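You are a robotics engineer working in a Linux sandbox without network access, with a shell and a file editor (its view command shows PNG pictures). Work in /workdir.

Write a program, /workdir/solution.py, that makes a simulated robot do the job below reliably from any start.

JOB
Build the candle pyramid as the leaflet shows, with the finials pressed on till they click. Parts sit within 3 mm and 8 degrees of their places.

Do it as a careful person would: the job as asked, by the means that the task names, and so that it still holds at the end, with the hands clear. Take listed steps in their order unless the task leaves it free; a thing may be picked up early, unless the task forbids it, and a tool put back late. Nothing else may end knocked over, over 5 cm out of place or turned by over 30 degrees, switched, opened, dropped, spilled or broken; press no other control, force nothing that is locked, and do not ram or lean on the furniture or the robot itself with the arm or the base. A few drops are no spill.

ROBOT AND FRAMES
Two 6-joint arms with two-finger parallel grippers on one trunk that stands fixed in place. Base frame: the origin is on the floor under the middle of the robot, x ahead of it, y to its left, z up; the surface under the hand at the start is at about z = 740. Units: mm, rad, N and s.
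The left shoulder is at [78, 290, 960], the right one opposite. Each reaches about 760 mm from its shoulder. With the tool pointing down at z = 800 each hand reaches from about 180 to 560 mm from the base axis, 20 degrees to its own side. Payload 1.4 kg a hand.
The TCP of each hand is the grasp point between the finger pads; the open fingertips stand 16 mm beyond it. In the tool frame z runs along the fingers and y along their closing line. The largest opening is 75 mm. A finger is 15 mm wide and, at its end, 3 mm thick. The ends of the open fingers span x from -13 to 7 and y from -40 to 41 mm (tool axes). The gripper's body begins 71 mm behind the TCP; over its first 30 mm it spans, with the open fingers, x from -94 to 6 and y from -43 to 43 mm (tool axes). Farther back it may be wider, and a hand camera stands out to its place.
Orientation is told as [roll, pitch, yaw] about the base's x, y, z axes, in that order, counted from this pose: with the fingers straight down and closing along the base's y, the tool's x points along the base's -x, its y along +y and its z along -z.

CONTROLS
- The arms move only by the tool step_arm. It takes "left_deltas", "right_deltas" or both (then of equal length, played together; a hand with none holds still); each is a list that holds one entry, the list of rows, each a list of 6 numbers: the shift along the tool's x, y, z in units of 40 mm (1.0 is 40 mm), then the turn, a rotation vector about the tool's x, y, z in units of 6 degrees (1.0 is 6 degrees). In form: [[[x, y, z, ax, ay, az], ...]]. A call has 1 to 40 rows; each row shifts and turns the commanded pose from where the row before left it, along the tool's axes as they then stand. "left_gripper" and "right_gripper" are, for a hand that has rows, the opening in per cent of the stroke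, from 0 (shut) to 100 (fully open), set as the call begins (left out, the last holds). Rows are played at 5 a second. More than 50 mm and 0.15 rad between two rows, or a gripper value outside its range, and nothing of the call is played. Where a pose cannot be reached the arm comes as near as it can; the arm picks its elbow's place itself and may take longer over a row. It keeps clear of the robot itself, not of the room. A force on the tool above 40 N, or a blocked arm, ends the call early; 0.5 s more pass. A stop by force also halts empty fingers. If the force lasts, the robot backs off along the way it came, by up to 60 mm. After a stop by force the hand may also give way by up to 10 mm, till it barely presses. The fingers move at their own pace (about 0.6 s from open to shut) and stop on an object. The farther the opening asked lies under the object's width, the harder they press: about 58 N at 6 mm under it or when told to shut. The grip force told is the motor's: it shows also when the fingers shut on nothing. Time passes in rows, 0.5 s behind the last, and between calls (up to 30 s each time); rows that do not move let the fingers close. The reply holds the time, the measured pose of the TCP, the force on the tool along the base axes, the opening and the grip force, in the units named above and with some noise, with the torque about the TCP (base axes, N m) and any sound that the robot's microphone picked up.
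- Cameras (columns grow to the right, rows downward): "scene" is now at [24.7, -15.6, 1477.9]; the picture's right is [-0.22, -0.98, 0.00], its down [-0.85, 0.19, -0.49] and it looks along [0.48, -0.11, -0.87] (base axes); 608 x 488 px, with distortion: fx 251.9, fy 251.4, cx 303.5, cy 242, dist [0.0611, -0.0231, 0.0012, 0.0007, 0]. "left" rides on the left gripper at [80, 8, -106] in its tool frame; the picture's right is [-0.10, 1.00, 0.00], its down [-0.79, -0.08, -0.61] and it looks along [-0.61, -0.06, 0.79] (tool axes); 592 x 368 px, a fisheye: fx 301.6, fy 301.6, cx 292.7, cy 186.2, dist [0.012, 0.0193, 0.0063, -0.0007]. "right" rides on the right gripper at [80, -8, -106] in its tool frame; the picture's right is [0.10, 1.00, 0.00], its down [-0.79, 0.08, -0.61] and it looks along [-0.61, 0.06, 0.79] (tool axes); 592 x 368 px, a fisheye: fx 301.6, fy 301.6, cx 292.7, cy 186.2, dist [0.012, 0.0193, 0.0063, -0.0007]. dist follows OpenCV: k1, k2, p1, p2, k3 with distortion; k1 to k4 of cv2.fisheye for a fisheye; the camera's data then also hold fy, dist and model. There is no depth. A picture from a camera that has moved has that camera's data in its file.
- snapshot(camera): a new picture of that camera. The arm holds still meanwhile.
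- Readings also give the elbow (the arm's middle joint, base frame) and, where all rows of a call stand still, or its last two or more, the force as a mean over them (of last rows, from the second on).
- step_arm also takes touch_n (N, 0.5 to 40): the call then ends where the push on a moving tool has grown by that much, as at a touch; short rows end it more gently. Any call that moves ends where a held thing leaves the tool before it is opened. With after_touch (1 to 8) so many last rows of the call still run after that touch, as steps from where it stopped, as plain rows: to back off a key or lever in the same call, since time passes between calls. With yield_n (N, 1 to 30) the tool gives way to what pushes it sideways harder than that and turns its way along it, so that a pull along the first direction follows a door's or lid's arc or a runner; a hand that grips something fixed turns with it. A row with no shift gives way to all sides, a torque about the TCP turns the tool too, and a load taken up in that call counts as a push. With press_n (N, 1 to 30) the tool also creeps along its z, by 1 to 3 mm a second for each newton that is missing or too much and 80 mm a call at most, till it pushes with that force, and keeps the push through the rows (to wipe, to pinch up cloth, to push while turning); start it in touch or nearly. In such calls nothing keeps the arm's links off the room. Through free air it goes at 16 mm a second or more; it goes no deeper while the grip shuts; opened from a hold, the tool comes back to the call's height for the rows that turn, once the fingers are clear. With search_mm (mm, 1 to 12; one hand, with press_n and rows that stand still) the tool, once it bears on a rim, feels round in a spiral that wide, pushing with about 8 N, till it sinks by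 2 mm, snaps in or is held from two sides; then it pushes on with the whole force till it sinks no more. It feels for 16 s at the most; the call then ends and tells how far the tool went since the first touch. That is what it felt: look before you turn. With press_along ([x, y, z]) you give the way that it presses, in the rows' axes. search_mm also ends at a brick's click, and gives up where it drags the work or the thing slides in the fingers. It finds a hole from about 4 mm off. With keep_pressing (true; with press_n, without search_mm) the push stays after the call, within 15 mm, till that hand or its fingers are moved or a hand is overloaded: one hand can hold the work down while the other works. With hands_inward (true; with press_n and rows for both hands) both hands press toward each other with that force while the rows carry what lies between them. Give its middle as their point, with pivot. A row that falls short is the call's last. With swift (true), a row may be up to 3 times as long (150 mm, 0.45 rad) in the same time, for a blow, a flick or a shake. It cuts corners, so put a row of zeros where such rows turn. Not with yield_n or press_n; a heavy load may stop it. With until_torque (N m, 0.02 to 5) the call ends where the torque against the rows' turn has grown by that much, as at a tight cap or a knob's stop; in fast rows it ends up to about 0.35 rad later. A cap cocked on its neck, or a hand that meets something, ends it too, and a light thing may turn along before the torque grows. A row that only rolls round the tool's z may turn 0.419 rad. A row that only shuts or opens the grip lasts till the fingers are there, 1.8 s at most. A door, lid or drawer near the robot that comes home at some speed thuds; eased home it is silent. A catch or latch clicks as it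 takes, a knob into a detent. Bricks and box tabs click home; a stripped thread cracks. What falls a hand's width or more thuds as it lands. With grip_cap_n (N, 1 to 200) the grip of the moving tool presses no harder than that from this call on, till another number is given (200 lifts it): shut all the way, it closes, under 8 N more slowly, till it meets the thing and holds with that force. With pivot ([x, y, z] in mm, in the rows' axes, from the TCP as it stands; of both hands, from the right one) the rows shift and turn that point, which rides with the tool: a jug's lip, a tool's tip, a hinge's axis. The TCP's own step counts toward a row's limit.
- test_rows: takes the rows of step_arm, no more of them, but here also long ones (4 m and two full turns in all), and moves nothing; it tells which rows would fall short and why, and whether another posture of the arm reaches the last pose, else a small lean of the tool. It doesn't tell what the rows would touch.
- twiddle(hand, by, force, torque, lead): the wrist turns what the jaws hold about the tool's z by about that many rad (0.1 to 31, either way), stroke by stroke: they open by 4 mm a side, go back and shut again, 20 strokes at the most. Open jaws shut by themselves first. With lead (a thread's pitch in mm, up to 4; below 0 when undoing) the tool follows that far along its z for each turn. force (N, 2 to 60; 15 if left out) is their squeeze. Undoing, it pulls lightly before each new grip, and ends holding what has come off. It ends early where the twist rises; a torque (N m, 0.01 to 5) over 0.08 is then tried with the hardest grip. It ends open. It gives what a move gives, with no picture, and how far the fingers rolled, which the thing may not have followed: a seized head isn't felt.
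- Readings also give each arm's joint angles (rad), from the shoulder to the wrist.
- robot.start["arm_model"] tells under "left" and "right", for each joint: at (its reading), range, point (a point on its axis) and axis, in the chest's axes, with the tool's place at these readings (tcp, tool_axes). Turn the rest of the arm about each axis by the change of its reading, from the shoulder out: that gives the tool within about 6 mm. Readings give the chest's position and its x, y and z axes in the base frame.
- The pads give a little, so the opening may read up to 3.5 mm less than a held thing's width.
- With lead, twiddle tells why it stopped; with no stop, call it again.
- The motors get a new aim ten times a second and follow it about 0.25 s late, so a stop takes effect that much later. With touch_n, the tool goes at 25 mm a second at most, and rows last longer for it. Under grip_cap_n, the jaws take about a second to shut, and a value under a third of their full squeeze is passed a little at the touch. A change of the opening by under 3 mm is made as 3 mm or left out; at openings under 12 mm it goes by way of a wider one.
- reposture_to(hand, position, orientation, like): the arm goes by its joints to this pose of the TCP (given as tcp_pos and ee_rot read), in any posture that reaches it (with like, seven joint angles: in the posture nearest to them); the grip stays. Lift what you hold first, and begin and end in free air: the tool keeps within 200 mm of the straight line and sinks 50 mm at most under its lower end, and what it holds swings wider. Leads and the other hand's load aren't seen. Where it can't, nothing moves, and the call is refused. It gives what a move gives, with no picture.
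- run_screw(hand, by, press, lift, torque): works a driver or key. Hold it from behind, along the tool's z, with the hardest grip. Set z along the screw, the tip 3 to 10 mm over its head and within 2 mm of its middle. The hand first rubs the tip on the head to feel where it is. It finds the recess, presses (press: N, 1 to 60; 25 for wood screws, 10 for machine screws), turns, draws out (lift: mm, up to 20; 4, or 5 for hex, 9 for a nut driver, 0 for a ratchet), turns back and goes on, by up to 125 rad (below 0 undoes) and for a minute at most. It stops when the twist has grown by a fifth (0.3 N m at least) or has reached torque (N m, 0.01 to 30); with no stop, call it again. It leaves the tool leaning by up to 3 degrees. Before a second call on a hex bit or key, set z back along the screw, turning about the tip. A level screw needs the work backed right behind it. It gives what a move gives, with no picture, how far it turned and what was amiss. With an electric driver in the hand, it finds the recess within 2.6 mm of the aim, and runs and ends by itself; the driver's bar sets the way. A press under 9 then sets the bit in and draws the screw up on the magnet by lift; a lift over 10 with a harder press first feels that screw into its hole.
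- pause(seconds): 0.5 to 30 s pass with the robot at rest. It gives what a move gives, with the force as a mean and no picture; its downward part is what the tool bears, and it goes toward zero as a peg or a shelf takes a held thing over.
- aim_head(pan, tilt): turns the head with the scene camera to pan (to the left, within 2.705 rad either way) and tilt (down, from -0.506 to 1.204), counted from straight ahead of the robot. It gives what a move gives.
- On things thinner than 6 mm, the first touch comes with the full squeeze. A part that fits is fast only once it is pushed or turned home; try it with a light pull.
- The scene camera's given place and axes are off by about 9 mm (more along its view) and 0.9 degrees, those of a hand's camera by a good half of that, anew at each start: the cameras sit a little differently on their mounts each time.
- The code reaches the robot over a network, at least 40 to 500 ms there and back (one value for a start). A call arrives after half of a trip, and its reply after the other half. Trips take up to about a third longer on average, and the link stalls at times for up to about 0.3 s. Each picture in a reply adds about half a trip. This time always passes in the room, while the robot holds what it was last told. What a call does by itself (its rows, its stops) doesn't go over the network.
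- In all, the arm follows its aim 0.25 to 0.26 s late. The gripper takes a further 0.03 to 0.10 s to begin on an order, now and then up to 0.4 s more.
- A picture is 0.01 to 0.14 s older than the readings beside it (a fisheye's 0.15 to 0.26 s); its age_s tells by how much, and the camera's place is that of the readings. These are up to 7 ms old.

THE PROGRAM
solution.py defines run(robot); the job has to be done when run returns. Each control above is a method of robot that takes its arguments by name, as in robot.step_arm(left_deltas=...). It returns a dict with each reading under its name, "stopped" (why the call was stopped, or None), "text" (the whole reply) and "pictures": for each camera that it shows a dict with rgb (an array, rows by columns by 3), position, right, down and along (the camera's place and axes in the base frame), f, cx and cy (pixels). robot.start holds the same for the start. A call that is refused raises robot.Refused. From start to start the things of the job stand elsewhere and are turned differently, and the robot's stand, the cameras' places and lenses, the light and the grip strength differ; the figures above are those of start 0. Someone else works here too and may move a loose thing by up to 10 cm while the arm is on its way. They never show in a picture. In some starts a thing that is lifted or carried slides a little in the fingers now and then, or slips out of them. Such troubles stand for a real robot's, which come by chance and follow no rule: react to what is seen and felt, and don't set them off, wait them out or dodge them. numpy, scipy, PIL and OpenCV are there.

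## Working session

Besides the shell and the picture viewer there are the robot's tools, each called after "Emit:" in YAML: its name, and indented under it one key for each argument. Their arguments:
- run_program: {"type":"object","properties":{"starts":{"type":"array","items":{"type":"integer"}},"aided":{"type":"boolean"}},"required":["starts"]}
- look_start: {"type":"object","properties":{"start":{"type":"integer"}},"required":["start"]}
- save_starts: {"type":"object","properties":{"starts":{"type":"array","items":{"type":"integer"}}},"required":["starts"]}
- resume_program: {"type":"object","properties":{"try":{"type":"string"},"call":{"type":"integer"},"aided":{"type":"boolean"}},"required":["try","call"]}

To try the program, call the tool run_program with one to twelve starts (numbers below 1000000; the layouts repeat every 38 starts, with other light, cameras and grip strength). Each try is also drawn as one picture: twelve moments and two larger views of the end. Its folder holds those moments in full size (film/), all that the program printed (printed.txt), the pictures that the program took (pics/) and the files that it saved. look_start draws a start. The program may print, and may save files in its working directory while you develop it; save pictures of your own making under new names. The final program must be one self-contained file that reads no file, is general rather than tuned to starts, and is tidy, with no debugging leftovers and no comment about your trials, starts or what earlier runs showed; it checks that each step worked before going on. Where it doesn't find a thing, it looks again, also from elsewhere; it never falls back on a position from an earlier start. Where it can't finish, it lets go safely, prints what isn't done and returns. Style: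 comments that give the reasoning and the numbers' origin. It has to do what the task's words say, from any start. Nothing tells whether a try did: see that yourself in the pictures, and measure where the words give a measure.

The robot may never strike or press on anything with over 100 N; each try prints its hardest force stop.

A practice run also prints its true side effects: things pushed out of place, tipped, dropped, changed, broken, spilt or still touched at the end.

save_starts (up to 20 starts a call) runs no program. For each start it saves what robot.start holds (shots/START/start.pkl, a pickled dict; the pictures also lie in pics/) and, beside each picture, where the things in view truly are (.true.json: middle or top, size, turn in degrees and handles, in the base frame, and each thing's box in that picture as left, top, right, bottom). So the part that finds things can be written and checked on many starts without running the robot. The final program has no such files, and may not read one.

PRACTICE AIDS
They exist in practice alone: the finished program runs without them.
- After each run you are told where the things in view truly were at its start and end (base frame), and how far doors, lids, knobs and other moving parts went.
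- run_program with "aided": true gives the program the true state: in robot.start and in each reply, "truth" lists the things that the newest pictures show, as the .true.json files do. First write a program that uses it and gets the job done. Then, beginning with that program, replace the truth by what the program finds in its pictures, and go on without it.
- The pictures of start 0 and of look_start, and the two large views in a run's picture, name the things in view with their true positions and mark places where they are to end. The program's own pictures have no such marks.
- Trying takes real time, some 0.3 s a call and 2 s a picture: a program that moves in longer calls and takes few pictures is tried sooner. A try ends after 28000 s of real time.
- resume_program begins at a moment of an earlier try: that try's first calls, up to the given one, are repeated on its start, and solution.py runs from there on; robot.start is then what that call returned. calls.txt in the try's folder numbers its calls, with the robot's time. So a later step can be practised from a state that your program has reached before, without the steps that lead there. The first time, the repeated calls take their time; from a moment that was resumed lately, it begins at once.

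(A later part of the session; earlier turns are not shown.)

```bash
cd /workdir && sed -n 330,550p src/p8_job.py
```

```text
                    cleared |= self.move_aside(part, base)
        return cleared

    def move_aside(self, part, base):
        """Puts the part where it can be got at when the pyramid has grown on that base; tells whether it could."""
        number = [step[0] for step in STEPS].index(part.shape)
        seat = seats_on(pyramid_on(base, STEPS[:number]), STEPS[number])[-1]
        seat.find_holds(self.arms, self.foresee(base, number))
        stations = self.stations(seat, self.relief([part], pyramid_on(base, STEPS[:number + 1])))
        stations = [station for station in stations if not station.parent]
        note("CLEAR", part.shape.name, part.middle.round())  #DEV
        cost, *pick = self.best_pick([part], stations)
        if cost < np.inf:
            self.lift(self.fetch(*pick))
            self.deliver(stations)
        return bool(cost < np.inf)

    def rake_in(self, finial, seat):
        """Draws a finial nearer that lies beyond the fingers' reach, and tells whether it has.

        The rake is the foot of a pillar, which then stays in the hand for the next stroke, or for that seat.
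        """
        strokes, relief = self.strokes_for(finial), self.relief([finial])
        if strokes and not any(arm.held for arm in self.arms):
            seat.find_holds(self.arms, relief)
            detour = np.min([start.find_holds(self.arms, relief).least + start.rest for start, _ in strokes], 0)
            cost, *pick = self.best_pick(self.loose(PILLAR), [seat], detour)
            note("RAKE pick", cost, detour.min())  #DEV
            if cost < np.inf:
                self.lift(self.fetch(*pick))
        choices = []
        for arm, (start, way) in itertools.product([arm for arm in self.arms if arm.held], strokes):
            tools = start.pose @ SPINS @ inverse(arm.held.local)
            costs = np.max([pose_costs(arm, shifted(tools, share * way), relief, arm.opening, start.lift)
                            for share in (0, 0.5, 1)], 0)
            costs += start.rest + self.unease(tools)
            if costs.min() < np.inf:
                choices.append((costs.min(), arm, Seat(PILLAR, finial, start.local @ SPINS[costs.argmin()]), way))
        if choices:
            _, arm, start, way = min(choices, key=lambda choice: choice[0])
            note("RAKE", finial.middle, finial.pose[:3, 2], "way", way, "pillar", start.pose[:3, 2], "cost", _, start.rest)  #DEV
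            self.place(arm, start)
            arm.glide(shifted(start.tool(arm.held, -2), way), 4.0, learn=False)
            self.things.remove(finial)
            self.back_off(False)
            self.take_stock()
            checkpoint(self, "rake")  #DEV
        return bool(choices)

    def strokes_for(self, finial):
        """For a finial that needs them, pairs of a pillar's place behind it and the way to draw it from there."""
        if any(np.hypot(*(finial.middle - arm.calibration.root)[:2]) < SURE_REACH for arm in self.arms):
            return []
        now, later = self.relief([finial]), self.foresee(self.one(BASE), 6, self.all(FINIAL))
        if self.pick_cost(finial, later) < 2 * AWKWARD:
            return []
        spot, strokes = np.r_[finial.middle[:2], TABLE], []

        def cost_at(goal):
            # It turns as it is pushed, so a goal is the better the more of its turns can be picked up there.
            turns = [Thing(FINIAL, frame(goal, spin) @ FINIAL.rests()[1], FIXED) for spin in EIGHTHS[:4]]
            return np.mean([min(self.pick_cost(turned, later), HOPELESS) for turned in turns])

        for direction in level(np.arange(100, 261, 20) * DEG):
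            lengths = [far for far in (45, 90, 135) if now.gaps(spot + np.outer(range(20, far, 5), direction)) >= 15]
            cost = min([HOPELESS] + [length / 25 + cost_at(spot + length * direction) for length in lengths])
            behind = spot - (FINIAL.reach + 11) * direction + 8 * UP
            for arm, slant in itertools.product(self.arms, (5, 20, 35)) if cost < HOPELESS else ():
                pose = frame(behind, turn_z(bearing(spot - arm.calibration.root)) @ turn_y(-slant * DEG))
                if now.gaps(moved(shifted(pose, np.outer(range(0, 61, 10), direction)), PILLAR.skin)).min() >= 6:
                    strokes.append((Seat(PILLAR, finial, inverse(finial.pose) @ pose), 60 * direction))
                    strokes[-1][0].rest = cost + slant / 15
        return strokes

    def fill(self, seat):
        """Brings a part to the seat, by way of places on the bench if no one grasp will do."""
        for _ in range(5):
            relief, places = self.relief(), [seat]
            stuck = [part for part in self.loose(seat.shape) if seat.has(part, 30)]
            seat.find_holds(self.arms, self.relief(stuck))
            if stuck and any(arm.held for arm in self.arms):
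                self.deliver(self.places_aside())
                continue
            if stuck and seat.shape in TIGHT and seat.aside(stuck[0]) < 4 and tilt_of(stuck[0].pose) < 12 * DEG:
                # It has found its way in. Lifting a finial from here could pull its pillar out.
                if self.finish([self.fetch(*self.best_pick(stuck, places)[1:])], seat):
                    return
                continue
            if not any(arm.held for arm in self.arms):
                parts = stuck or self.loose(seat.shape)
                if parts and all(self.pick_cost(part, self.relief([part])) > 2 * AWKWARD for part in parts):
                    self.shift_rack(parts[0])
                    relief = self.relief()
                cost, *pick = self.best_pick(parts, places)
                if cost > seat.holds.costs.min() + REGRASP + 4:
                    places += self.stations(seat, self.relief(parts) if len(parts) == 1 else relief)
                    cost, *pick = self.best_pick(parts, places)
                note("FETCH", seat.shape.name, "for", seat.place, "cost", cost)  #DEV
                self.lift(self.fetch(*pick))
            if len(places) == 1 and self.best_place(places)[0] > seat.holds.costs.min() + 3 * REGRASP:
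                places += self.stations(seat, relief)
            if self.deliver(places):
                return
        raise Trouble(f"the {seat.shape.name} does not come to sit")

    def stations(self, seat, relief):
        """Free places on the bench, each with the cost of getting a part from there to the seat."""
        stations = self.stations_for(seat.shape, relief)
        if seat.shape is TREE:
            # A hand that has taken a lying tree meets the bench before the tree is upright. But a
            # candle cup takes the tree's foot at a slant, and there it can be taken anew.
            stations += [Seat(TREE, self.one(BASE), frame(cup + 10 * UP, spin @ turn_y(20 * DEG)) @ frame(-5 * UP))
                         for cup in CUPS for spin in EIGHTHS]
        for station in stations:
            station.find_holds(self.arms, relief)
        for _ in range(3):
            onward = np.min([place.holds.least + place.rest for place in [seat] + stations], 0)
            for station in stations:
                station.rest = REGRASP * (1 + 3 * is_tippy(station)) + (station.holds.costs + onward).min()
        return stations

    def stations_for(self, shape, relief):
        stations = []
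        for rest in shape.rests():
            radius = shape.reach if tilt_of(rest) else min(shape.reach, shape.radius + 20)
            spins = EIGHTHS if tilt_of(rest) else EIGHTHS[:1 + GRASPS[shape].keyed]
            for spot in self.free_spots(relief, radius + 10):
                stations += [Seat(shape, None, frame(spot, spin) @ rest) for spin in spins]
        return stations

    def free_spots(self, relief, radius):
        """The roomiest spots within easy reach of the left arm, of the right one and of both."""
        heights = relief.layers[0][tuple(np.moveaxis(GRID[..., :2] - relief.CORNER, -1, 0).astype(int))]
        bench = ndimage.binary_fill_holes(ndimage.binary_closing(self.bare, iterations=3))
        inside, room, headroom = (GRID_STEP * ndimage.distance_transform_edt(free)
                                  for free in (bench, heights == 0, heights < 60))
        room = np.minimum(room, inside + 0.6 * max(radius - 50, 0))     # a large part may overhang the bench a little
        merits = np.where(room > radius, room.clip(None, radius + 35) + 0.3 * headroom.clip(None, 160), -np.inf)
        reaches = np.linalg.norm([(GRID - arm.calibration.root)[..., :2] for arm in self.arms], axis=-1)
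        stretch, spots = np.abs(reaches - reaches.clip(350, 430)), []   # in that ring a hand can lean most freely
        for penalty in [np.maximum(*stretch), *stretch] * 2:
            if merits.max() > -np.inf:
                spots.append(GRID.reshape(-1, 3)[np.argmax(merits - 0.5 * penalty)])
                merits[np.linalg.norm(GRID - spots[-1], axis=2) < 80] = -np.inf
        return spots

    def best_pick(self, parts, places, detour=0.0):
        """The cheapest way to take one of the parts to one of the places."""
        picks = [(np.inf, None, None, None)]
        onward = detour + np.min([place.holds.least + place.rest for place in places] or [np.inf], 0)
        for part in parts:
            holds = Holds(self.arms, part, self.relief([part]))
            costs = holds.costs + onward + self.unease(holds.tools)
            picks.append((costs.min(), part, holds, np.unravel_index(costs.argmin(), costs.shape)))
        return min(picks, key=lambda pick: pick[0])

    def fetch(self, part, holds, choice):
        if part is None:
            raise Trouble("no part for this step can be got at")
        arm = self.arms[choice[0]]
        note("  pick", part.middle, "tilt %.0f" % (tilt_of(part.pose) / DEG), arm.name, holds.costs[choice], holds.tools[choice[1:]][:3, 2])  #DEV
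        self.grasp(arm, part, holds.tools[choice[1:]], holds.openings[choice[1:]], GRASPS[part.shape].widths[choice[1]])
        self.take(arm, part, GRASPS[part.shape].crossings[choice[1]])
        return arm

    def best_place(self, places):
        """The cheapest of the places for the part as it sits in the hand, with the spin to give it there."""
        arm, relief, choices = self.arms[self.arms[0].held is None], self.relief(), [(np.inf, None, None, None)]
        for place in places:
            spins = SPINS[::9] if GRASPS[place.shape].keyed else SPINS
            tools = place.pose @ spins @ inverse(arm.held.local)
            costs = np.minimum(*(pose_costs(arm, tools, relief, arm.opening + 2 + RELEASE_ROOM, place.lift, reserve)
                                 + 4 * (1 - reserve) for reserve in (0, 1)))
            costs += place.rest + self.unease(tools) + slant_costs(tools)
            choices.append((costs.min(), arm, place, spins[costs.argmin()]))
        return min(choices, key=lambda choice: choice[0])

    def deliver(self, places):
        """Puts the held part down in the best of the places; tells whether it now sits in the pyramid."""
        cost, arm, seat, spin = self.best_place(places)
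        if np.isinf(cost):
            raise Trouble("there is no place for the part as it is held")
        note("  deliver", "SEAT" if seat.mouths else "station", seat.middle, cost - seat.rest, (seat.pose @ spin @ inverse(arm.held.local))[:3, 2])  #DEV
        seat = Seat(seat.shape, seat.parent, seat.local @ spin, seat.mouths)
        return self.finish(self.place(arm, seat), seat)

    def finish(self, arms, seat):
        """Presses the held part home if it is a tight one, lets go of it and looks whether it sits."""
        arm, part = arms[0], arms[0].held
        home = not seat.mouths or part.shape not in TIGHT or part.clicked or self.press(arm, seat)
        if seat.mouths and part.shape in (PILLAR, CANDLE):
            self.check_entry(arms, seat)
        part.hang(None, seat.pose, RELEASED if seat.mouths else LEANING if seat.parent else STANDING)
        try:
            self.release(arm)
        finally:
            if part.clicked:
                seat.keep(part)
        if seat.parent:
            self.see(arms, part, self.landmarks(seat))
            note("RESULT", part.middle - seat.middle, tilt_of(part.pose) / DEG)  #DEV
            within = 2.5 if home else 1.2
            if part.shape is FINIAL:
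                # It counts by its click, short of which it stands over 1 mm proud. If it is lower
                # and a second press makes no sound either, its click has gone unheard.
                within = 0.8 * (part.presses > 1 and not home)
            if seat.mouths and seat.has(part, within):
                seat.keep(part)
            if part.parent:
                print(f"A {part.shape.name} has {'clicked on' if part.clicked else 'been seen in its place'}.")
            if part.shape in (PILLAR, CANDLE):
                self.find_spin()
            if self.fallen(0.65 * GOOD):
                raise Changed("a part of the pyramid does not show")
        self.park(self.other(arm))
        return part.parent is not None
```

View /workdir/runs/055_start2037/film.png

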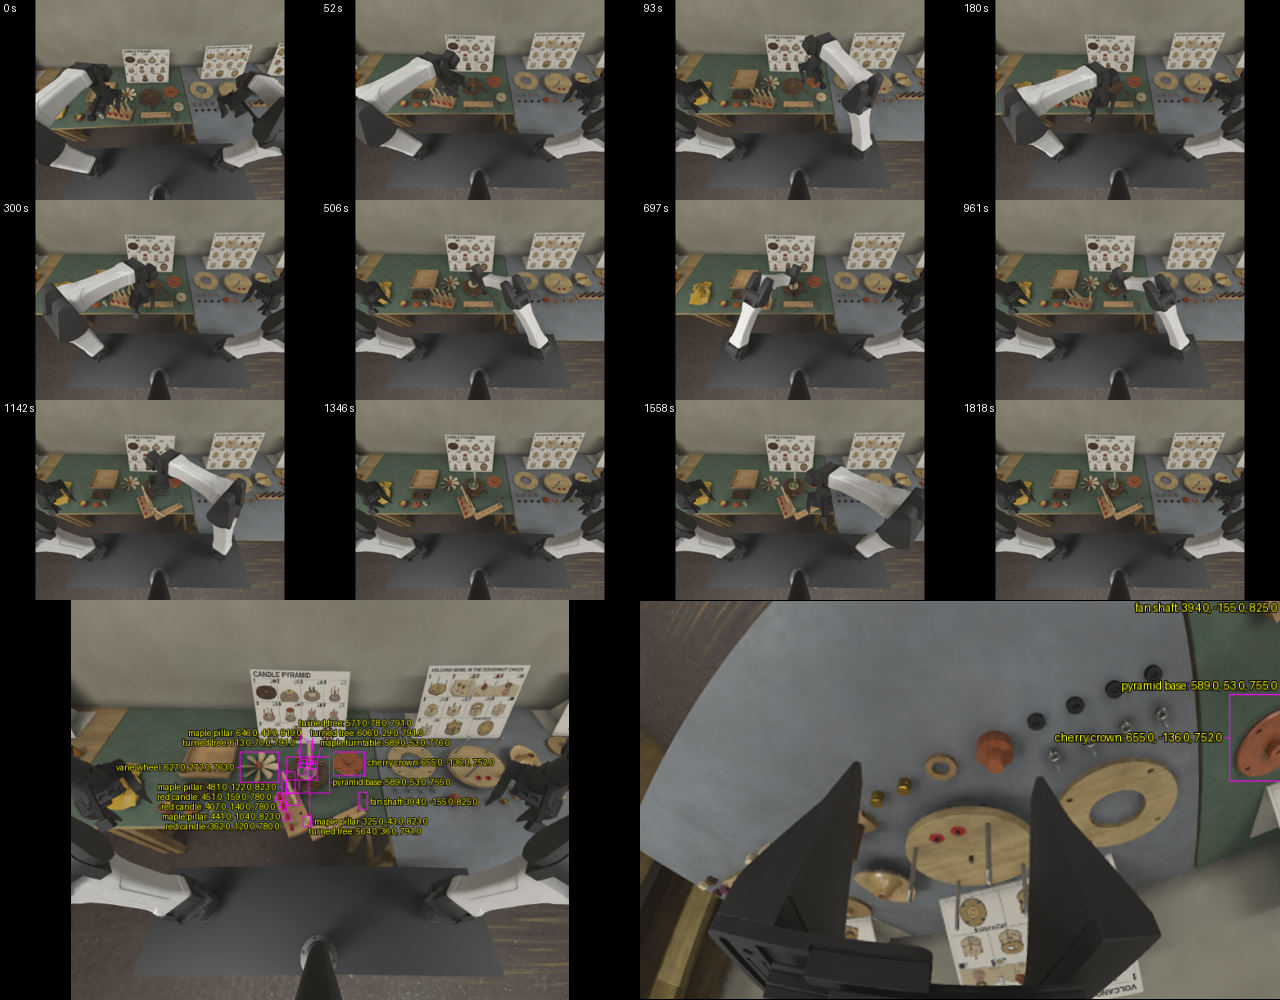

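```bash
cd /workdir && cat pv.py; head -3 runs/055_start2037/calls.txt | cut -c1-250; awk '{print}' runs/055_start2037/calls.txt | cut -c1-110 | sed -n 330,470p; ls runs/055_start2037/pics | grep png | tr '\n' ' ' | sed 's/_left.png/l/g; s/_right.png/r/g; s/_scene.png/s/g'
```

```text
"""pv.py RUN name,name,... [cols] [crop x0,y0,x1,y1]"""
import sys,cv2,numpy as np,glob
run=sys.argv[1]; names=sys.argv[2].split(','); c=int(sys.argv[3]) if len(sys.argv)>3 else 3
ims=[]
for n in names:
    cam={'l':'left','r':'right','s':'scene'}[n[-1]]
    im=cv2.imread('/workdir/runs/%s/pics/%03d_%s.png'%(run,int(n[:-1]),cam))
    if len(sys.argv)>4:
        x0,y0,x1,y1=map(int,sys.argv[4].split(',')); im=im[y0:y1,x0:x1]
    im=cv2.resize(im,(592,368),interpolation=cv2.INTER_CUBIC) if im.shape[:2]!=(368,592) else im
    im=(255*(im/255.)**0.8).astype(np.uint8)
    cv2.putText(im,n,(5,22),0,0.7,(0,255,255),2); ims.append(im)
ims+=[0*ims[0]]*(-len(ims)%c); S=np.vstack([np.hstack(ims[k:k+c]) for k in range(0,len(ims),c)])
f=min(1.3,1600/S.shape[1]); cv2.imwrite('/workdir/tmp/a.png',cv2.resize(S,None,fx=f,fy=f,interpolation=cv2.INTER_AREA))
1 1.1 s reposture_to
2 4.9 s step_arm
3 6.1 s reposture_to
330 922.4 s step_arm
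331 922.8 s snapshot
332 926.3 s step_arm
333 928.2 s step_arm
334 931.0 s step_arm
335 931.5 s snapshot
336 934.0 s step_arm
337 936.0 s step_arm
338 939.1 s step_arm
339 939.6 s snapshot
340 944.2 s step_arm
341 945.4 s reposture_to
342 949.4 s step_arm
343 951.4 s step_arm
344 953.4 s step_arm
345 955.4 s step_arm
346 959.0 s step_arm
347 961.0 s step_arm
348 967.1 s step_arm
349 969.2 s step_arm
350 971.4 s step_arm
351 973.6 s step_arm
352 976.0 s step_arm
353 978.2 s step_arm
354 982.7 s step_arm
355 989.3 s step_arm
356 994.9 s step_arm
357 1002.0 s step_arm
358 1006.0 s step_arm
359 1008.1 s step_arm
360 1014.4 s step_arm
361 1014.9 s snapshot
362 1015.6 s snapshot
363 1018.7 s step_arm
364 1021.3 s step_arm
365 1023.4 s step_arm
366 1025.3 s step_arm
367 1027.3 s step_arm
368 1029.3 s step_arm
369 1031.3 s step_arm
370 1033.5 s step_arm
371 1034.0 s snapshot
372 1034.8 s snapshot
373 1038.0 s step_arm
374 1038.5 s snapshot
375 1039.1 s snapshot
376 1042.3 s step_arm
377 1044.5 s step_arm
378 1045.0 s snapshot
379 1045.8 s snapshot
380 1049.1 s step_arm
381 1051.2 s step_arm
382 1053.5 s step_arm
383 1054.0 s snapshot
384 1054.6 s snapshot
385 1061.6 s step_arm
386 1068.4 s step_arm
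387 1069.7 s reposture_to
388 1076.3 s step_arm
389 1081.1 s snapshot
390 1085.5 s step_arm
391 1086.0 s snapshot
392 1090.6 s step_arm
393 1091.0 s snapshot
394 1094.9 s step_arm
395 1095.4 s snapshot
396 1098.9 s step_arm
397 1099.5 s snapshot
398 1104.8 s step_arm
399 1105.2 s snapshot
400 1110.0 s step_arm
401 1110.5 s snapshot
402 1117.1 s step_arm
403 1117.5 s snapshot
404 1123.0 s step_arm
405 1127.3 s step_arm
406 1127.9 s snapshot
407 1131.7 s step_arm
408 1132.2 s snapshot
409 1137.4 s step_arm
410 1137.9 s snapshot
411 1142.0 s step_arm
412 1142.4 s snapshot
413 1147.5 s step_arm
414 1148.0 s snapshot
415 1151.4 s step_arm
416 1151.8 s snapshot
417 1157.2 s step_arm
418 1157.7 s snapshot
419 1164.1 s step_arm
420 1164.6 s snapshot
421 1169.8 s step_arm
422 1207.4 s step_arm
423 1207.9 s snapshot
424 1210.2 s step_arm
425 1213.0 s step_arm
426 1213.5 s snapshot
427 1215.9 s step_arm
428 1219.0 s step_arm
429 1219.5 s snapshot
430 1225.5 s step_arm
431 1226.6 s reposture_to
432 1233.1 s step_arm
433 1235.3 s step_arm
434 1238.7 s step_arm
435 1240.6 s step_arm
436 1242.6 s step_arm
437 1249.1 s step_arm
438 1251.0 s step_arm
439 1254.8 s step_arm
440 1255.3 s snapshot
441 1256.0 s snapshot
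442 1258.4 s step_arm
443 1260.8 s step_arm
444 1262.8 s step_arm
445 1264.9 s step_arm
446 1265.4 s snapshot
447 1266.1 s snapshot
448 1271.7 s step_arm
449 1272.2 s snapshot
450 1272.9 s snapshot
451 1275.4 s step_arm
452 1277.4 s step_arm
453 1279.4 s step_arm
454 1281.5 s step_arm
455 1282.0 s snapshot
456 1282.6 s snapshot
457 1288.0 s step_arm
458 1288.4 s snapshot
459 1289.1 s snapshot
460 1291.8 s step_arm
461 1292.3 s snapshot
462 1293.0 s snapshot
463 1296.9 s step_arm
464 1299.1 s step_arm
465 1299.6 s snapshot
466 1300.3 s snapshot
467 1302.9 s step_arm
468 1304.9 s step_arm
469 1307.2 s step_arm
470 1307.6 s snapshot
000l 000r 000s 008s 011l 013l 016l 018l 021l 024l 026l 029l 032l 037r 039r 042r 044r 047r 050r 052r 055r 058r 061s 062s 064l 067l 069l 072l 074l 077l 079l 082l 085r 088r 090r 093r 095r 097r 100r 103s 105l 108l 111l 113l 115l 117l 120l 122l 126r 128r 131r 134r 136r 138r 140r 143r 147l 150l 158l 165r 168r 173r 186r 187l 193r 195l 200r 201l 203r 204l 207r 208l 214r 215l 224l 227l 231l 244l 245r 254l 255r 259l 260r 262l 263r 267l 268r 276l 279l 282l 292l 293r 301l 302r 305l 306r 308l 309r 314l 315r 323l 326l 331l 339l 340r 347l 348r 354l 355r 358l 359r 363l 364r 376r 380r 384r 408r 409l 418r 419l 421r 422l 425r 426l 430r 431l 437s 439l 441l 443l 445l 447l 449l 451l 454r 456r 458r 461r 463r 465r 467r 469r 473l 476l 479l 490l 491r 496l 497r 500l 501r 506l 507r 509l 510r 512l 513r 516l 517r 521l 522r 530l 535s 537l 539l 541l 543l 545l 547l 549l 551l 553l 556r 558r 560r 562r 566r 568r 570r 572r 574r 576s 578l 580l 582l 584l 586l 588l 590l 592l 594l 597r 599r 601r 603r 605r 607r 610r 612r 614r 616s 619l 621l 623l 625l 627l 629l 631l 633l 636r 638r 640r 642r 644r 647r 649r 652r 654r 656s 658l 660l 662l 664l 666l 668l 670l 672l 675r 677r 679r 681r 683r 685r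 
```

```bash
cd /workdir && sed -n 270,330p runs/055_start2037/calls.txt | tr '\n' ';' | sed 's/ s step_arm//g; s/ s snapshot/P/g'; python pv.py 055_start2037 323l,326l,331l,363l,364r,376r,380r,384r,408r,409l,437s,439l 3
```

```text
270 781.0;271 783.3;272 783.8P;273 784.5P;274 789.5;275 795.4;276 798.9;277 800.1 s reposture_to;278 803.9;279 805.8;280 807.9;281 808.4P;282 812.0;283 814.9;284 815.4P;285 817.7;286 819.7;287 822.6;288 823.1P;289 825.6;290 829.0;291 831.0;292 832.9;293 835.1;294 842.2;295 845.8;296 846.4P;297 847.0P;298 850.3;299 852.3;300 854.2;301 856.2;302 858.3;303 860.3;304 860.8P;305 861.5P;306 864.1;307 866.1;308 868.0;309 870.1;310 870.5P;311 871.3P;312 874.2;313 876.4;314 876.9P;315 877.6P;316 880.3;317 882.2;318 884.5;319 885.0P;320 885.8P;321 890.2;322 896.6;323 899.7;324 900.9 s reposture_to;325 906.7;326 911.6;327 913.7;328 915.7;329 917.7;330 922.4;
```

View /workdir/tmp/a.png

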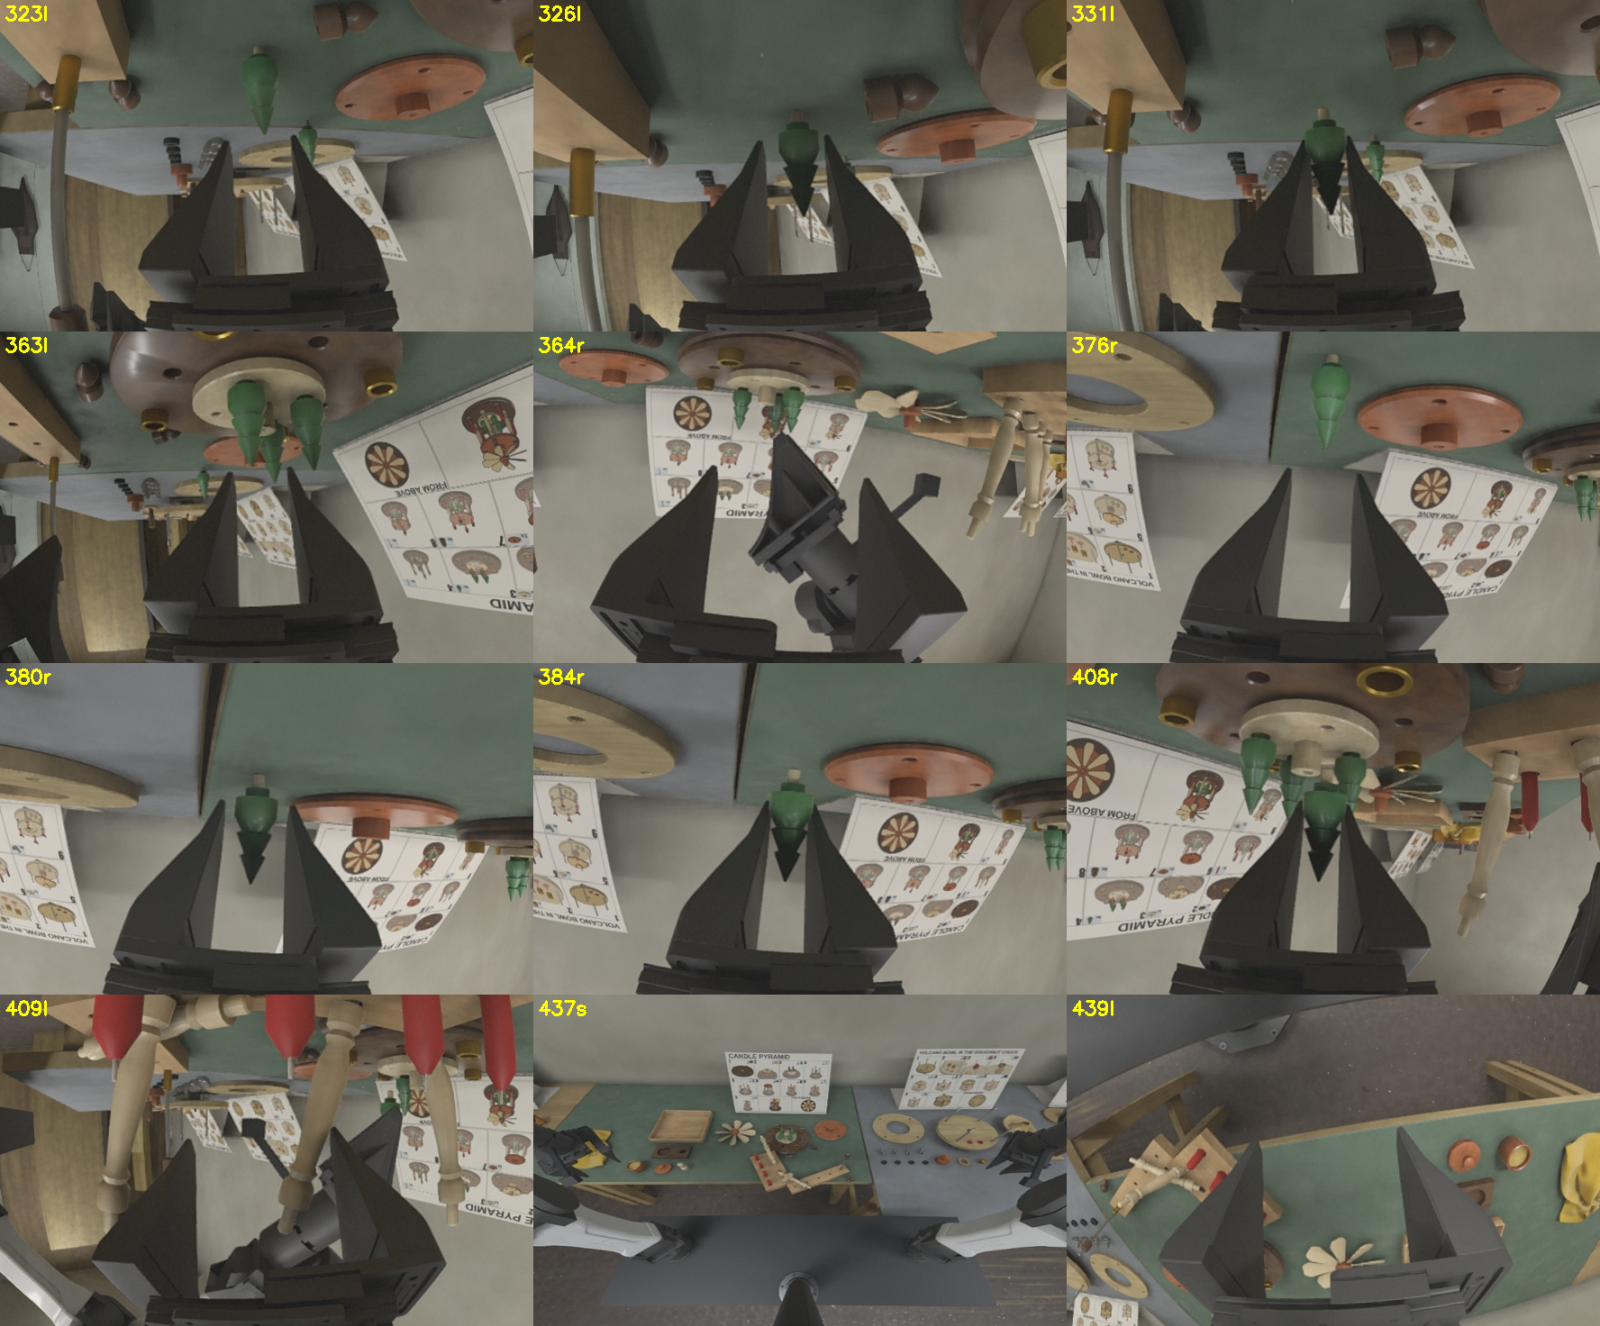

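```bash
cd /workdir && cat src/p4_arm.py
```

```text
# ---------------------------------------------------------------- arms

# Lengths and ranges follow from the robot's arm model. The joints are, in this order: swivel,
# shoulder, elbow, wrist, sideways wrist and roll, signed so that both arms are alike.
LINKS, KINK = np.array([264.0, np.hypot(60, 245), 74.0]), np.arctan2(60, 245)
TOOL = np.array([44.0, 0.0, 166.4])
# The elbow is kept bent: near straight, the least error in an aim swings it far, or flips it.
LOWEST = np.array([-2.0, -1.535, KINK + 0.3, -1.535, -1.535, -2.059])
HIGHEST = np.array([2.0, 2.059, 3.0, 1.535, 1.535, 2.059])


def slopes(angles):
    """How far upper arm, forearm and wrist link lean from straight up."""
    return np.cumsum(angles[..., 1:4], -1) - [0, KINK, 0]


def skeleton(angles):
    """The elbow and the two wrist joints, counted from the arm's root."""
    out, up = (np.cumsum(LINKS * part(slopes(angles)), -1)[..., None] for part in (np.sin, np.cos))
    return (20 + out) * level(angles[..., :1]) + up * UP


def tool_pose(angles):
    rotation = turn_z(angles[..., 0]) @ turn_y(slopes(angles)[..., 2]) @ turn_x(angles[..., 4]) @ turn_z(angles[..., 5])
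    return frame(skeleton(angles)[..., 2, :] + rotation @ TOOL, rotation)


def tool_angles(pose):
    """The inverse of tool_pose. Out of reach, the elbow comes out straight, which is past its range."""
    joint = pose[..., :3, 3] - pose[..., :3, :3] @ TOOL
    swivel = bearing(joint)
    rest = turn_z(-swivel) @ pose[..., :3, :3]
    slope = np.arctan2(rest[..., 0, 2], rest[..., 2, 2]) % (2 * np.pi)
    out = np.hypot(joint[..., 0], joint[..., 1]) - 20 - LINKS[2] * np.sin(slope)
    up = joint[..., 2] - LINKS[2] * np.cos(slope)
    bend = np.arccos(np.clip((out ** 2 + up ** 2 - LINKS[:2] @ LINKS[:2]) / (2 * LINKS[0] * LINKS[1]), -1, 1))
    shoulder = np.arctan2(out, up) - np.arctan2(LINKS[1] * np.sin(bend), LINKS[0] + LINKS[1] * np.cos(bend))
    return np.stack([swivel, shoulder, bend + KINK, slope - shoulder - bend - KINK,
                     -np.arcsin(rest[..., 1, 2].clip(-1, 1)), np.arctan2(rest[..., 1, 0], rest[..., 1, 1])], -1)


def leeway(angles):
    """How far the joints are from the ends of their ranges, at the least."""
    return np.minimum(angles - LOWEST, HIGHEST - angles).min(-1)


def weight_levers(angles):
    """About how the hand's weight loads each joint, scaled to a range of order one."""
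    sines = np.sin(slopes(angles))
    wrist = (LINKS[2] + 80 * np.cos(angles[..., 4])) * sines[..., 2]
    elbow = wrist + LINKS[1] * sines[..., 1]
    shoulder = elbow + LINKS[0] * sines[..., 0]
    sideways = np.sin(angles[..., 4]) * np.cos(slopes(angles)[..., 2])
    return np.stack([0 * wrist, (shoulder - 350) / 400, elbow / 250 - 1, wrist / 150, sideways, 0 * wrist], -1)


def between(start, end, count):
    return start + (end - start) * np.arange(1, count + 1)[:, None] / count


def strides(start, end, length, angle):
    """How many steps of at most that length and turn the tool needs between two sets of joint angles."""
    poses = tool_pose(np.linspace(start, end, 7))
    steps = twist_of(inverse(poses[:-1]) @ poses[1:]).reshape(-1, 2, 3)
    return int((6 * np.linalg.norm(steps, axis=2) / [length, angle]).max()) + 1


class Calibration:
    """What an arm's readings get wrong, as numbers in units of their usual size."""
    SIZES = np.r_[np.array([1.5, 1.5, 1.5, 4, 2.5, 3]) * DEG,   # zero of each joint
                  np.full(4, 0.7 * DEG),                        # sag of the four loaded joints
                  np.full(3, 0.001),                            # play of the wrist's joints
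                  12, 12, 5,                                    # place of the arm's root
                  sigmas(1, 3, 0.25, 0.1)]                      # the tool, where its camera sees it
    USUAL_PLAY = np.array([3.3, 0, 0, 2.2, 2.2, 1.5]) / 1000

    def __init__(self, side, numbers=0 * SIZES):
        self.numbers = numbers
        self.zeros, sag, play, root, seat = np.split(numbers * self.SIZES, [6, 10, 13, 16])
        self.sag, self.play = np.r_[0, sag, 0], self.USUAL_PLAY + np.r_[0, 0, 0, play]
        self.root, self.seat = root + [60, 300 * side, 960], twist(seat)

    def pose(self, angles):
        return shifted(tool_pose(angles + self.zeros + self.sag * weight_levers(angles)), self.root) @ self.seat

    def angles(self, pose):
        true = tool_angles(shifted(pose @ inverse(self.seat), -self.root))
        angles = true - self.zeros
        angles -= self.sag * weight_levers(angles - self.sag * weight_levers(angles))
        return np.where(true[..., 2:3] > KINK + 1e-3, angles, true)


class Stopped(Trouble):
    """The robot ended a move before its last row."""


class Arm(Node):
    """One arm. As a node it is the true pose of its tool, as well as that is known.

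    A joint moves only while its aim leads it by more than its friction allows. So a joint that
    is to move gets that lead, and one that is to stay gets too little, which locks it. What is
    read is the motor, which has play; so a locked motor is still held to a known side of its play.
    """
    STIFFNESS = np.array([80, 80, 80, 10, 10, 10]) * 1000.0     # N mm / rad, from pushes on the bench
    FRICTION = np.array([13.5, 26, 19, 22, 22, 17]) / 1000      # the usual lead at which a joint begins to move
    HOLD = np.array([0.6, 0, 0, 0.25, 0.5, 0.5])                # of the friction; weight does it for the others
    LOADED = np.array([0, 0.88, 0.7, 0.3, 0, 0])                # how friction grows with the weight's lever
    WEIGHT_AT = np.array([-25, 0, -100])                        # about the middle of the hand, in the tool's frame
    GIVE = 0.25                                                 # mm / N by which the readings sink under a push
    SCATTER = 0.6                                               # mm by which the robot misses each new aim

    def __init__(self, robot, name):
        super().__init__(np.eye(4), sigmas(2.5, 2, 0.3, 0.3))
        self.robot, self.name, self.side = robot, name, 1 if name == "left" else -1
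        self.calibration = Calibration(self.side)
        # The camera's nominal seat, as the robot's description gives it.
        self.mount = frame([80, 8 * self.side, -106], turn_z((90 + 5.6 * self.side) * DEG) @ turn_x(-37.66 * DEG))
        self.fingers = [Thing(shape, np.eye(4), FIXED, self) for shape in FINGERS]
        self.hand = self.fingers + [Thing(PALM, np.eye(4), FIXED, self)]
        self.parked = np.array([0.7 * self.side, 0.1, 1.65, 1.2, 0, 0])
        self.held, self.grip_width = None, 0.0
        self.pops = 0               # how many finials it has bumped loose
        self.trim = np.eye(4)       # what the last look has changed in the tool's pose
        self.sense = np.ones(6)     # to which side of its play each motor is held
        # For each joint: the lead at which it rests unloaded, and the further lead that friction takes.
        self.leads = np.c_[np.zeros(6), self.FRICTION]
        self.doubt = np.tile(np.diag([0.005, 0.005]) ** 2, (6, 1, 1))
        self.read(robot.start)
        self.aim, self.calls_since_pin = self.motors, np.inf

    def motors_in(self, reply):
        """The joint readings, sharpened with the tool's pose, which is told in finer steps."""
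        told, flip = reply[self.name + "_joint angles"], -self.side
        angles = np.array([flip * told[0], told[1], told[3], told[4], flip * (told[5] - np.pi / 2), flip * told[6]])
        rotation = Rotation.from_euler("xyz", reply[self.name + "_ee_rot"]).as_matrix() @ attitude(0, 0)
        pose = frame(np.subtract(reply[self.name + "_tcp_pos"], [60, 300 * self.side, 960]), rotation)
        misfits = twist_of(inverse(pose) @ tool_pose(angles + 1e-5 * np.eye(7, 6))) / np.repeat([0.1, 0.001], 3)
        rates = np.r_[(misfits[:6] - misfits[6]).T / 1e-5, np.eye(6) / 0.0006]
        return angles - np.linalg.lstsq(rates, np.r_[misfits[6], np.zeros(6)], rcond=None)[0]

    def read(self, reply):
        self.motors, self.readings = self.motors_in(reply), reply[self.name + "_joint angles"]
        self.opening = reply[self.name + "_opening"]
        for side, finger in zip((-1, 1), self.fingers):
            finger.local = frame([0, side * self.opening / 2, 0])
        self.local = self.pose_at(self.angles)

    @property
    def angles(self):
        return self.motors - self.calibration.play * self.sense

    def body(self):
        """The parts of the robot's body that hide the near bench from this hand's camera."""
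        middle = self.calibration.root + [-60, -300 * self.side, TABLE - 960]
        return ([Thing(PEDESTAL, frame(middle + [60, y, 0]), FIXED) for y in (-300, 300)]
                + [Thing(PLATE, frame(middle + [0, y, 0]), FIXED) for y in range(-300, 301, 100)])

    def leeway(self, angles):
        """How far the joints are from their ends. The wrist meets its stop early if it is bent more than is read."""
        return leeway(angles + np.eye(6)[3] * max(self.calibration.zeros[3] + 0.03, 0))

    def is_parked(self):
        return np.abs(self.angles - self.parked).max() < 0.1

    def pose_at(self, angles):
        pose = self.calibration.pose(angles)
        return frame(pose[..., :3, 3] + self.trim[:3, 3], self.trim[:3, :3] @ pose[..., :3, :3])

    def angles_at(self, pose):
        plain = frame(pose[..., :3, 3] - self.trim[:3, 3], self.trim[:3, :3].T @ pose[..., :3, :3])
        return self.calibration.angles(plain)

    def keep_trim(self):
        """Keeps what a look has changed in the tool's pose, for the moves near here."""
        plain = self.calibration.pose(self.angles)
        self.trim = frame(self.local[:3, 3] - plain[:3, 3], self.local[:3, :3] @ plain[:3, :3].T)

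    def drop_trim(self):
        self.trim = np.eye(4)
        self.local = self.pose_at(self.angles)

    def rates(self, point):
        """How a point that rides with the tool moves with each joint, in mm / rad."""
        places = moved(self.pose_at(self.angles + 1e-5 * np.eye(7, 6)), moved(inverse(self.pose), point)[None])[:, 0]
        return (places[:6] - places[6]).T / 1e-5

    def play(self, aims, opening=None):
        """Sends aims for the joints as rows, split where a row would be over the robot's limits."""
        rows = [self.aim]
        for aim in np.clip(aims, LOWEST + 0.003, HIGHEST - 0.003):
            rows.extend(between(rows[-1], aim, strides(rows[-1], aim, 48, 0.145)))
        poses = tool_pose(np.array(rows))
        deltas = (twist_of(inverse(poses[:-1]) @ poses[1:]) / np.repeat([40, 6 * DEG], 3)).round(7)
        grip = {} if opening is None else {self.name + "_gripper": float(np.clip(opening / 0.75, 0, 100))}
        for first in range(0, len(deltas), 40):
            reply = self.robot.step_arm(**{self.name + "_deltas": [deltas[first:first + 40].tolist()]}, **grip)
            self.listen(reply)
            if reply.get("heard") or reply["stopped"] or "short by" in reply["text"]: note(" HEARD", reply.get("heard"), reply["stopped"], *re.findall(r"row \d+:.*", reply["text"])[:1])  #DEV
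            self.calls_since_pin += 1
            self.read(reply)
            self.check_rows(reply, rows[first:])
        self.aim = rows[-1]

    def listen(self, reply):
        """A finial snaps on and pops off: the held one, or one that this arm has bumped, which may snap back."""
        own = self.held and self.held.shape is FINIAL
        for sound in re.findall("snap|click|pop", str(reply.get("heard"))):
            if sound == "pop" and own and self.held.clicked:
                self.held.clicked = False
            elif sound == "pop":
                self.pops += 1
            elif self.pops:
                self.pops -= 1
            elif own:
                self.held.clicked = True

    def check_rows(self, reply, rows):
        """Raises if the robot has not played all rows, after working out where that has left its aim."""
        short = re.search(r"row (\d+): [^;]*; short by ([\d.]+) mm and ([\d.]+) rad", reply["text"])
        if reply["stopped"] or "as far as the arm can" in reply["text"] and not short:
            self.aim = self.motors.copy()
        elif short:
            start, end = rows[int(short[1]) - 1:][:2]
            # The shortfall is told in whole millimetres and degrees.
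            row = twist_of(inverse(tool_pose(start)) @ tool_pose(end)).reshape(2, 3)
            length, shortfall = np.linalg.norm(row, axis=1) / [1, DEG], [float(short[2]), float(short[3]) / DEG]
            self.aim = end + (start - end) * min(length @ shortfall / (length @ length + 1e-9), 1)
        else:
            return
        self.calls_since_pin = np.inf
        raise Stopped(f"the {self.name} arm stopped: {reply['stopped'] or 'a row fell short'}")

    def pin_aim(self):
        """Tells the robot the aim outright. Rows are only steps, so their errors add up, to 10 mm in 400 calls."""
        pose = shifted(tool_pose(self.aim), [60, 300 * self.side, 960])
        orientation = Rotation.from_matrix(pose[:3, :3] @ attitude(0, 0)).as_euler("xyz")
        with contextlib.suppress(self.robot.Refused):
            reply = self.robot.reposture_to(hand=self.name, position=pose[:3, 3].tolist(),
                                            orientation=orientation.tolist(), like=list(self.readings))
            note("  pin", self.name, (self.motors_in(reply) - self.motors) * 1000, reply["stopped"])  #DEV
            self.read(reply)
            self.calls_since_pin = np.inf if reply["stopped"] else 0

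    def scatter(self):
        """By how much each joint misses: its share of the robot's scatter, and its own stick and slip."""
        steps = tool_angles(shifted(tool_pose(self.angles), 0.01 * np.eye(3))) - self.angles
        return np.hypot(np.linalg.norm(steps, axis=0) * self.SCATTER / 0.01, 0.0015)

    def follow(self, path, opening=None, learn=True):
        """Moves the joints through a path, a row to each point. Contact would spoil the learning."""
        start = here = self.angles
        if leeway(np.array(path)).min() < min(leeway(start), 0) - 0.01:
            raise Trouble(f"the {self.name} arm does not reach")
        if self.held and self.held.clicked and np.any(path != start):
            raise Trouble(f"the {self.held.shape.name} has snapped on early")
        rest, hold, way, aims = self.leads[:, 0], self.HOLD * self.sense, np.zeros(6), []
        for goal in path:
            way = np.where(np.abs(goal - here) > 0.001, np.sign(goal - here), way)
            here = np.where(way * (goal - here) > 0, goal, here)
            friction = self.leads[:, 1] * self.loading(here)
            if not aims:
                # A first row takes up the play and most of the friction, so that all joints set off together.
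                aims.append(start + rest + friction * np.where(way, 0.75 * way, hold))
            aims.append(here + rest + friction * np.where(way, way, hold))
        self.play(aims + [aims[-1], here + rest + friction * hold], opening)
        self.doubt += np.diag([0.002, 0.003]) ** 2 * (np.abs(here - start).max() + 0.03)
        if learn:
            self.learn(aims[-1], way * self.loading(here))

    def loading(self, angles):
        return 1 + self.LOADED * weight_levers(angles)

    def learn(self, aim, way):
        """A Kalman step on the leads of the joints that have just been sent that way."""
        scatter = self.scatter()
        for joint in np.flatnonzero(way):
            rate = np.array([1, way[joint]])
            spread = np.sqrt(rate @ self.doubt[joint] @ rate + scatter[joint] ** 2)
            gain = self.doubt[joint] @ rate / spread ** 2
            error = np.clip(aim[joint] - self.angles[joint] - rate @ self.leads[joint], -3 * spread, 3 * spread)
            self.doubt[joint] -= np.outer(gain, rate @ self.doubt[joint])
            if way[joint] * self.HOLD[joint] * self.sense[joint] < 0 < way[joint] * error:
                # Falling short says nothing of the friction here: with too much of it, the hold pulls the joint back.
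                gain = np.array([gain @ rate, 0])
            self.leads[joint] += gain * error
            if abs(error) > 2.5 * spread:   # if that comes again, it is learnt faster
                self.doubt[joint] += np.diag([0.002, 0.003]) ** 2
        self.leads[:, 1] = self.leads[:, 1].clip(0.35 * self.FRICTION, 2 * self.FRICTION)

    def sweep(self, goal, opening=None):
        """Moves briskly to a set of joint angles. There the motors are held the way they bear the hand's weight."""
        if self.calls_since_pin > 20:
            self.pin_aim()
        start = self.angles
        heights = moved(tool_pose(goal + self.calibration.zeros + 1e-3 * np.eye(7, 6)), self.WEIGHT_AT[None])[:, 0, 2]
        self.sense = np.where(heights[:6] > heights[6] - 1e-9, 1, -1)
        shares = np.cumsum([0.35, 0.7] + [1] * max(strides(start, goal, 36, 0.11) - 2, 0) + [0.65, 0.3, 0.1])
        self.follow(start + (goal - start) * shares[:, None] / shares[-1], opening)

    def glide(self, goal, stride=10.0, **options):
        """Moves the tool in a straight line, by that many mm a row, and eases in at the end."""
        step = twist_of(inverse(self.pose) @ goal)
        count = int(max(np.linalg.norm(step[:3]) / stride, np.linalg.norm(step[3:]) / 0.05))
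        shares = np.cumsum([1] * count + [0.7, 0.3])
        path = self.angles_at(self.pose @ np.array([twist(step * share / shares[-1]) for share in shares]))
        # A joint with hardly any way to go would stray farther than that, so it stays locked.
        self.follow(np.where(np.abs(path - self.angles).max(0) < 0.004, self.angles, path), **options)

    def settle(self, goal, point, within, along=1.3, askew=1.2 * DEG):
        """Nudges the tool till a point that rides with it is within so many mm of where the goal puts it.

        Along the shoulder's arc it may be off by more, since the shoulder is what lowers it in the end.
        """
        point, boost, leads, misses = moved(inverse(self.pose), point), np.zeros(6), self.leads.copy(), []
        for attempt in range(14):
            miss = moved(goal, point) - moved(self.pose, point)
            tilt = turn_vector(self.pose[:3, :3] @ goal[:3, :3].T)
            misses.append(miss)
            if attempt > 2 and miss[2] < -1.5 and np.linalg.norm(miss) > 3 + 2 * np.ptp(misses[-4:], axis=0).max():
                # It rests on something, and what it has learnt from that is wrong.
                self.leads = leads
                self.relax()
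                break
            if attempt < 8 and (np.linalg.norm(tilt) > 1.3 * askew or np.linalg.norm(miss) > 6):
                self.follow(between(self.angles, self.angles_at(goal), 3))
                continue
            # The more nudges have missed, the likelier the next one makes it worse.
            arc, enough = unit(self.rates(moved(self.pose, point))[:, 1]), within * (1 + (attempt / 10) ** 3)
            if np.linalg.norm(np.cross(miss, arc)) < enough and abs(miss @ arc) < max(enough, along):
                break
            step, before = self.nudge(goal, moved(self.pose, point), within, along, askew), self.angles
            self.follow(between(before, before + step + np.sign(step) * boost, 2))
            boost = np.where(np.abs(self.angles - before) < 0.0007, boost + 0.0008, 0) * (step != 0)
        note("    settle", attempt, miss, tilt / DEG)  #DEV
        if np.linalg.norm(moved(goal, point) - moved(self.pose, point)) > 6:
            raise Trouble(f"the {self.name} arm does not get to where it is sent")

    def nudge(self, goal, point, within, along, askew):
        """The step of the shoulder and two more joints that mends the miss with the least scatter and tilt."""
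        miss, rates = moved(goal @ inverse(self.pose), point) - point, self.rates(point)
        tilt, arc = turn_vector(self.pose[:3, :3] @ goal[:3, :3].T), unit(rates[:, 1])
        axes = turn_vector(self.pose_at(self.angles + 1e-5 * np.eye(6))[:, :3, :3] @ self.pose[:3, :3].T) / 1e-5
        levers = np.linalg.norm(np.cross(rates.T, arc), axis=1)
        scatter, choices = self.scatter() * np.hypot(levers, 0.3 * arc @ rates), []
        for pair in itertools.combinations((0, 2, 3, 4, 5), 2):
            step = np.zeros(6)
            step[[1, *pair]] = np.linalg.lstsq(rates[:, [1, *pair]], miss, rcond=1e-6)[0]
            step[np.abs(step) * levers < 0.6 * within] = 0
            rest = (miss - rates @ step) @ arc
            step[1] = rest / np.linalg.norm(rates[:, 1])
            cost = (scatter[step != 0] ** 2).sum() + ((miss - rates @ step) ** 2).sum()
            cost += (np.linalg.norm(tilt + step @ axes) / askew) ** 4 + 100 * (leeway(self.angles + step) < 0)
            step[1] *= abs(rest) > 0.7 * along
            choices.append((cost, np.sign(step) * np.maximum(np.abs(step), 0.0011)))
        return min(choices, key=lambda choice: choice[0])[1]

    def dip(self, depth, point):
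        """Lowers the point by the shoulder alone, since one joint cannot stray from its arc."""
        self.follow(between(self.angles, self.angles - np.eye(6)[1] * depth / self.rates(point)[2, 1], 3), learn=False)

    def relax(self):
        """Takes back a push, slowly, lest the arm springs up. After a stop the robot has done so itself."""
        if np.any(self.aim != self.motors):
            hold = self.leads[:, 1] * self.loading(self.angles) * self.HOLD * self.sense
            self.play(between(self.aim, self.angles + self.leads[:, 0] + hold, 6))

    def grip(self, opening):
        """Moves the fingers. A jolt as they touch may stop the call halfway, so it is then given again."""
        for _ in range(3):
            with contextlib.suppress(Stopped):
                return self.play([self.aim] * 4, opening)
        raise Trouble(f"the {self.name} hand is caught")

    def push(self, force, point, stir=0.0):
        """Pushes down at a point with that force, through the joints' stiffness.

        A small sideways force that goes round once helps a peg off the chamfer that it rests on.
        """
        forces = np.r_[stir * level(np.arange(8 * (stir > 0)) * 45 * DEG), np.zeros((1, 3))] - force * UP
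        leads = forces @ self.rates(point) / self.STIFFNESS
        friction = self.leads[:, 1] * self.loading(self.angles)
        aims = self.motors + self.leads[:, 0] + leads + np.clip(leads, -friction, friction)
        self.play(np.r_[between(self.aim, aims[0], 4), aims[1:]])
```

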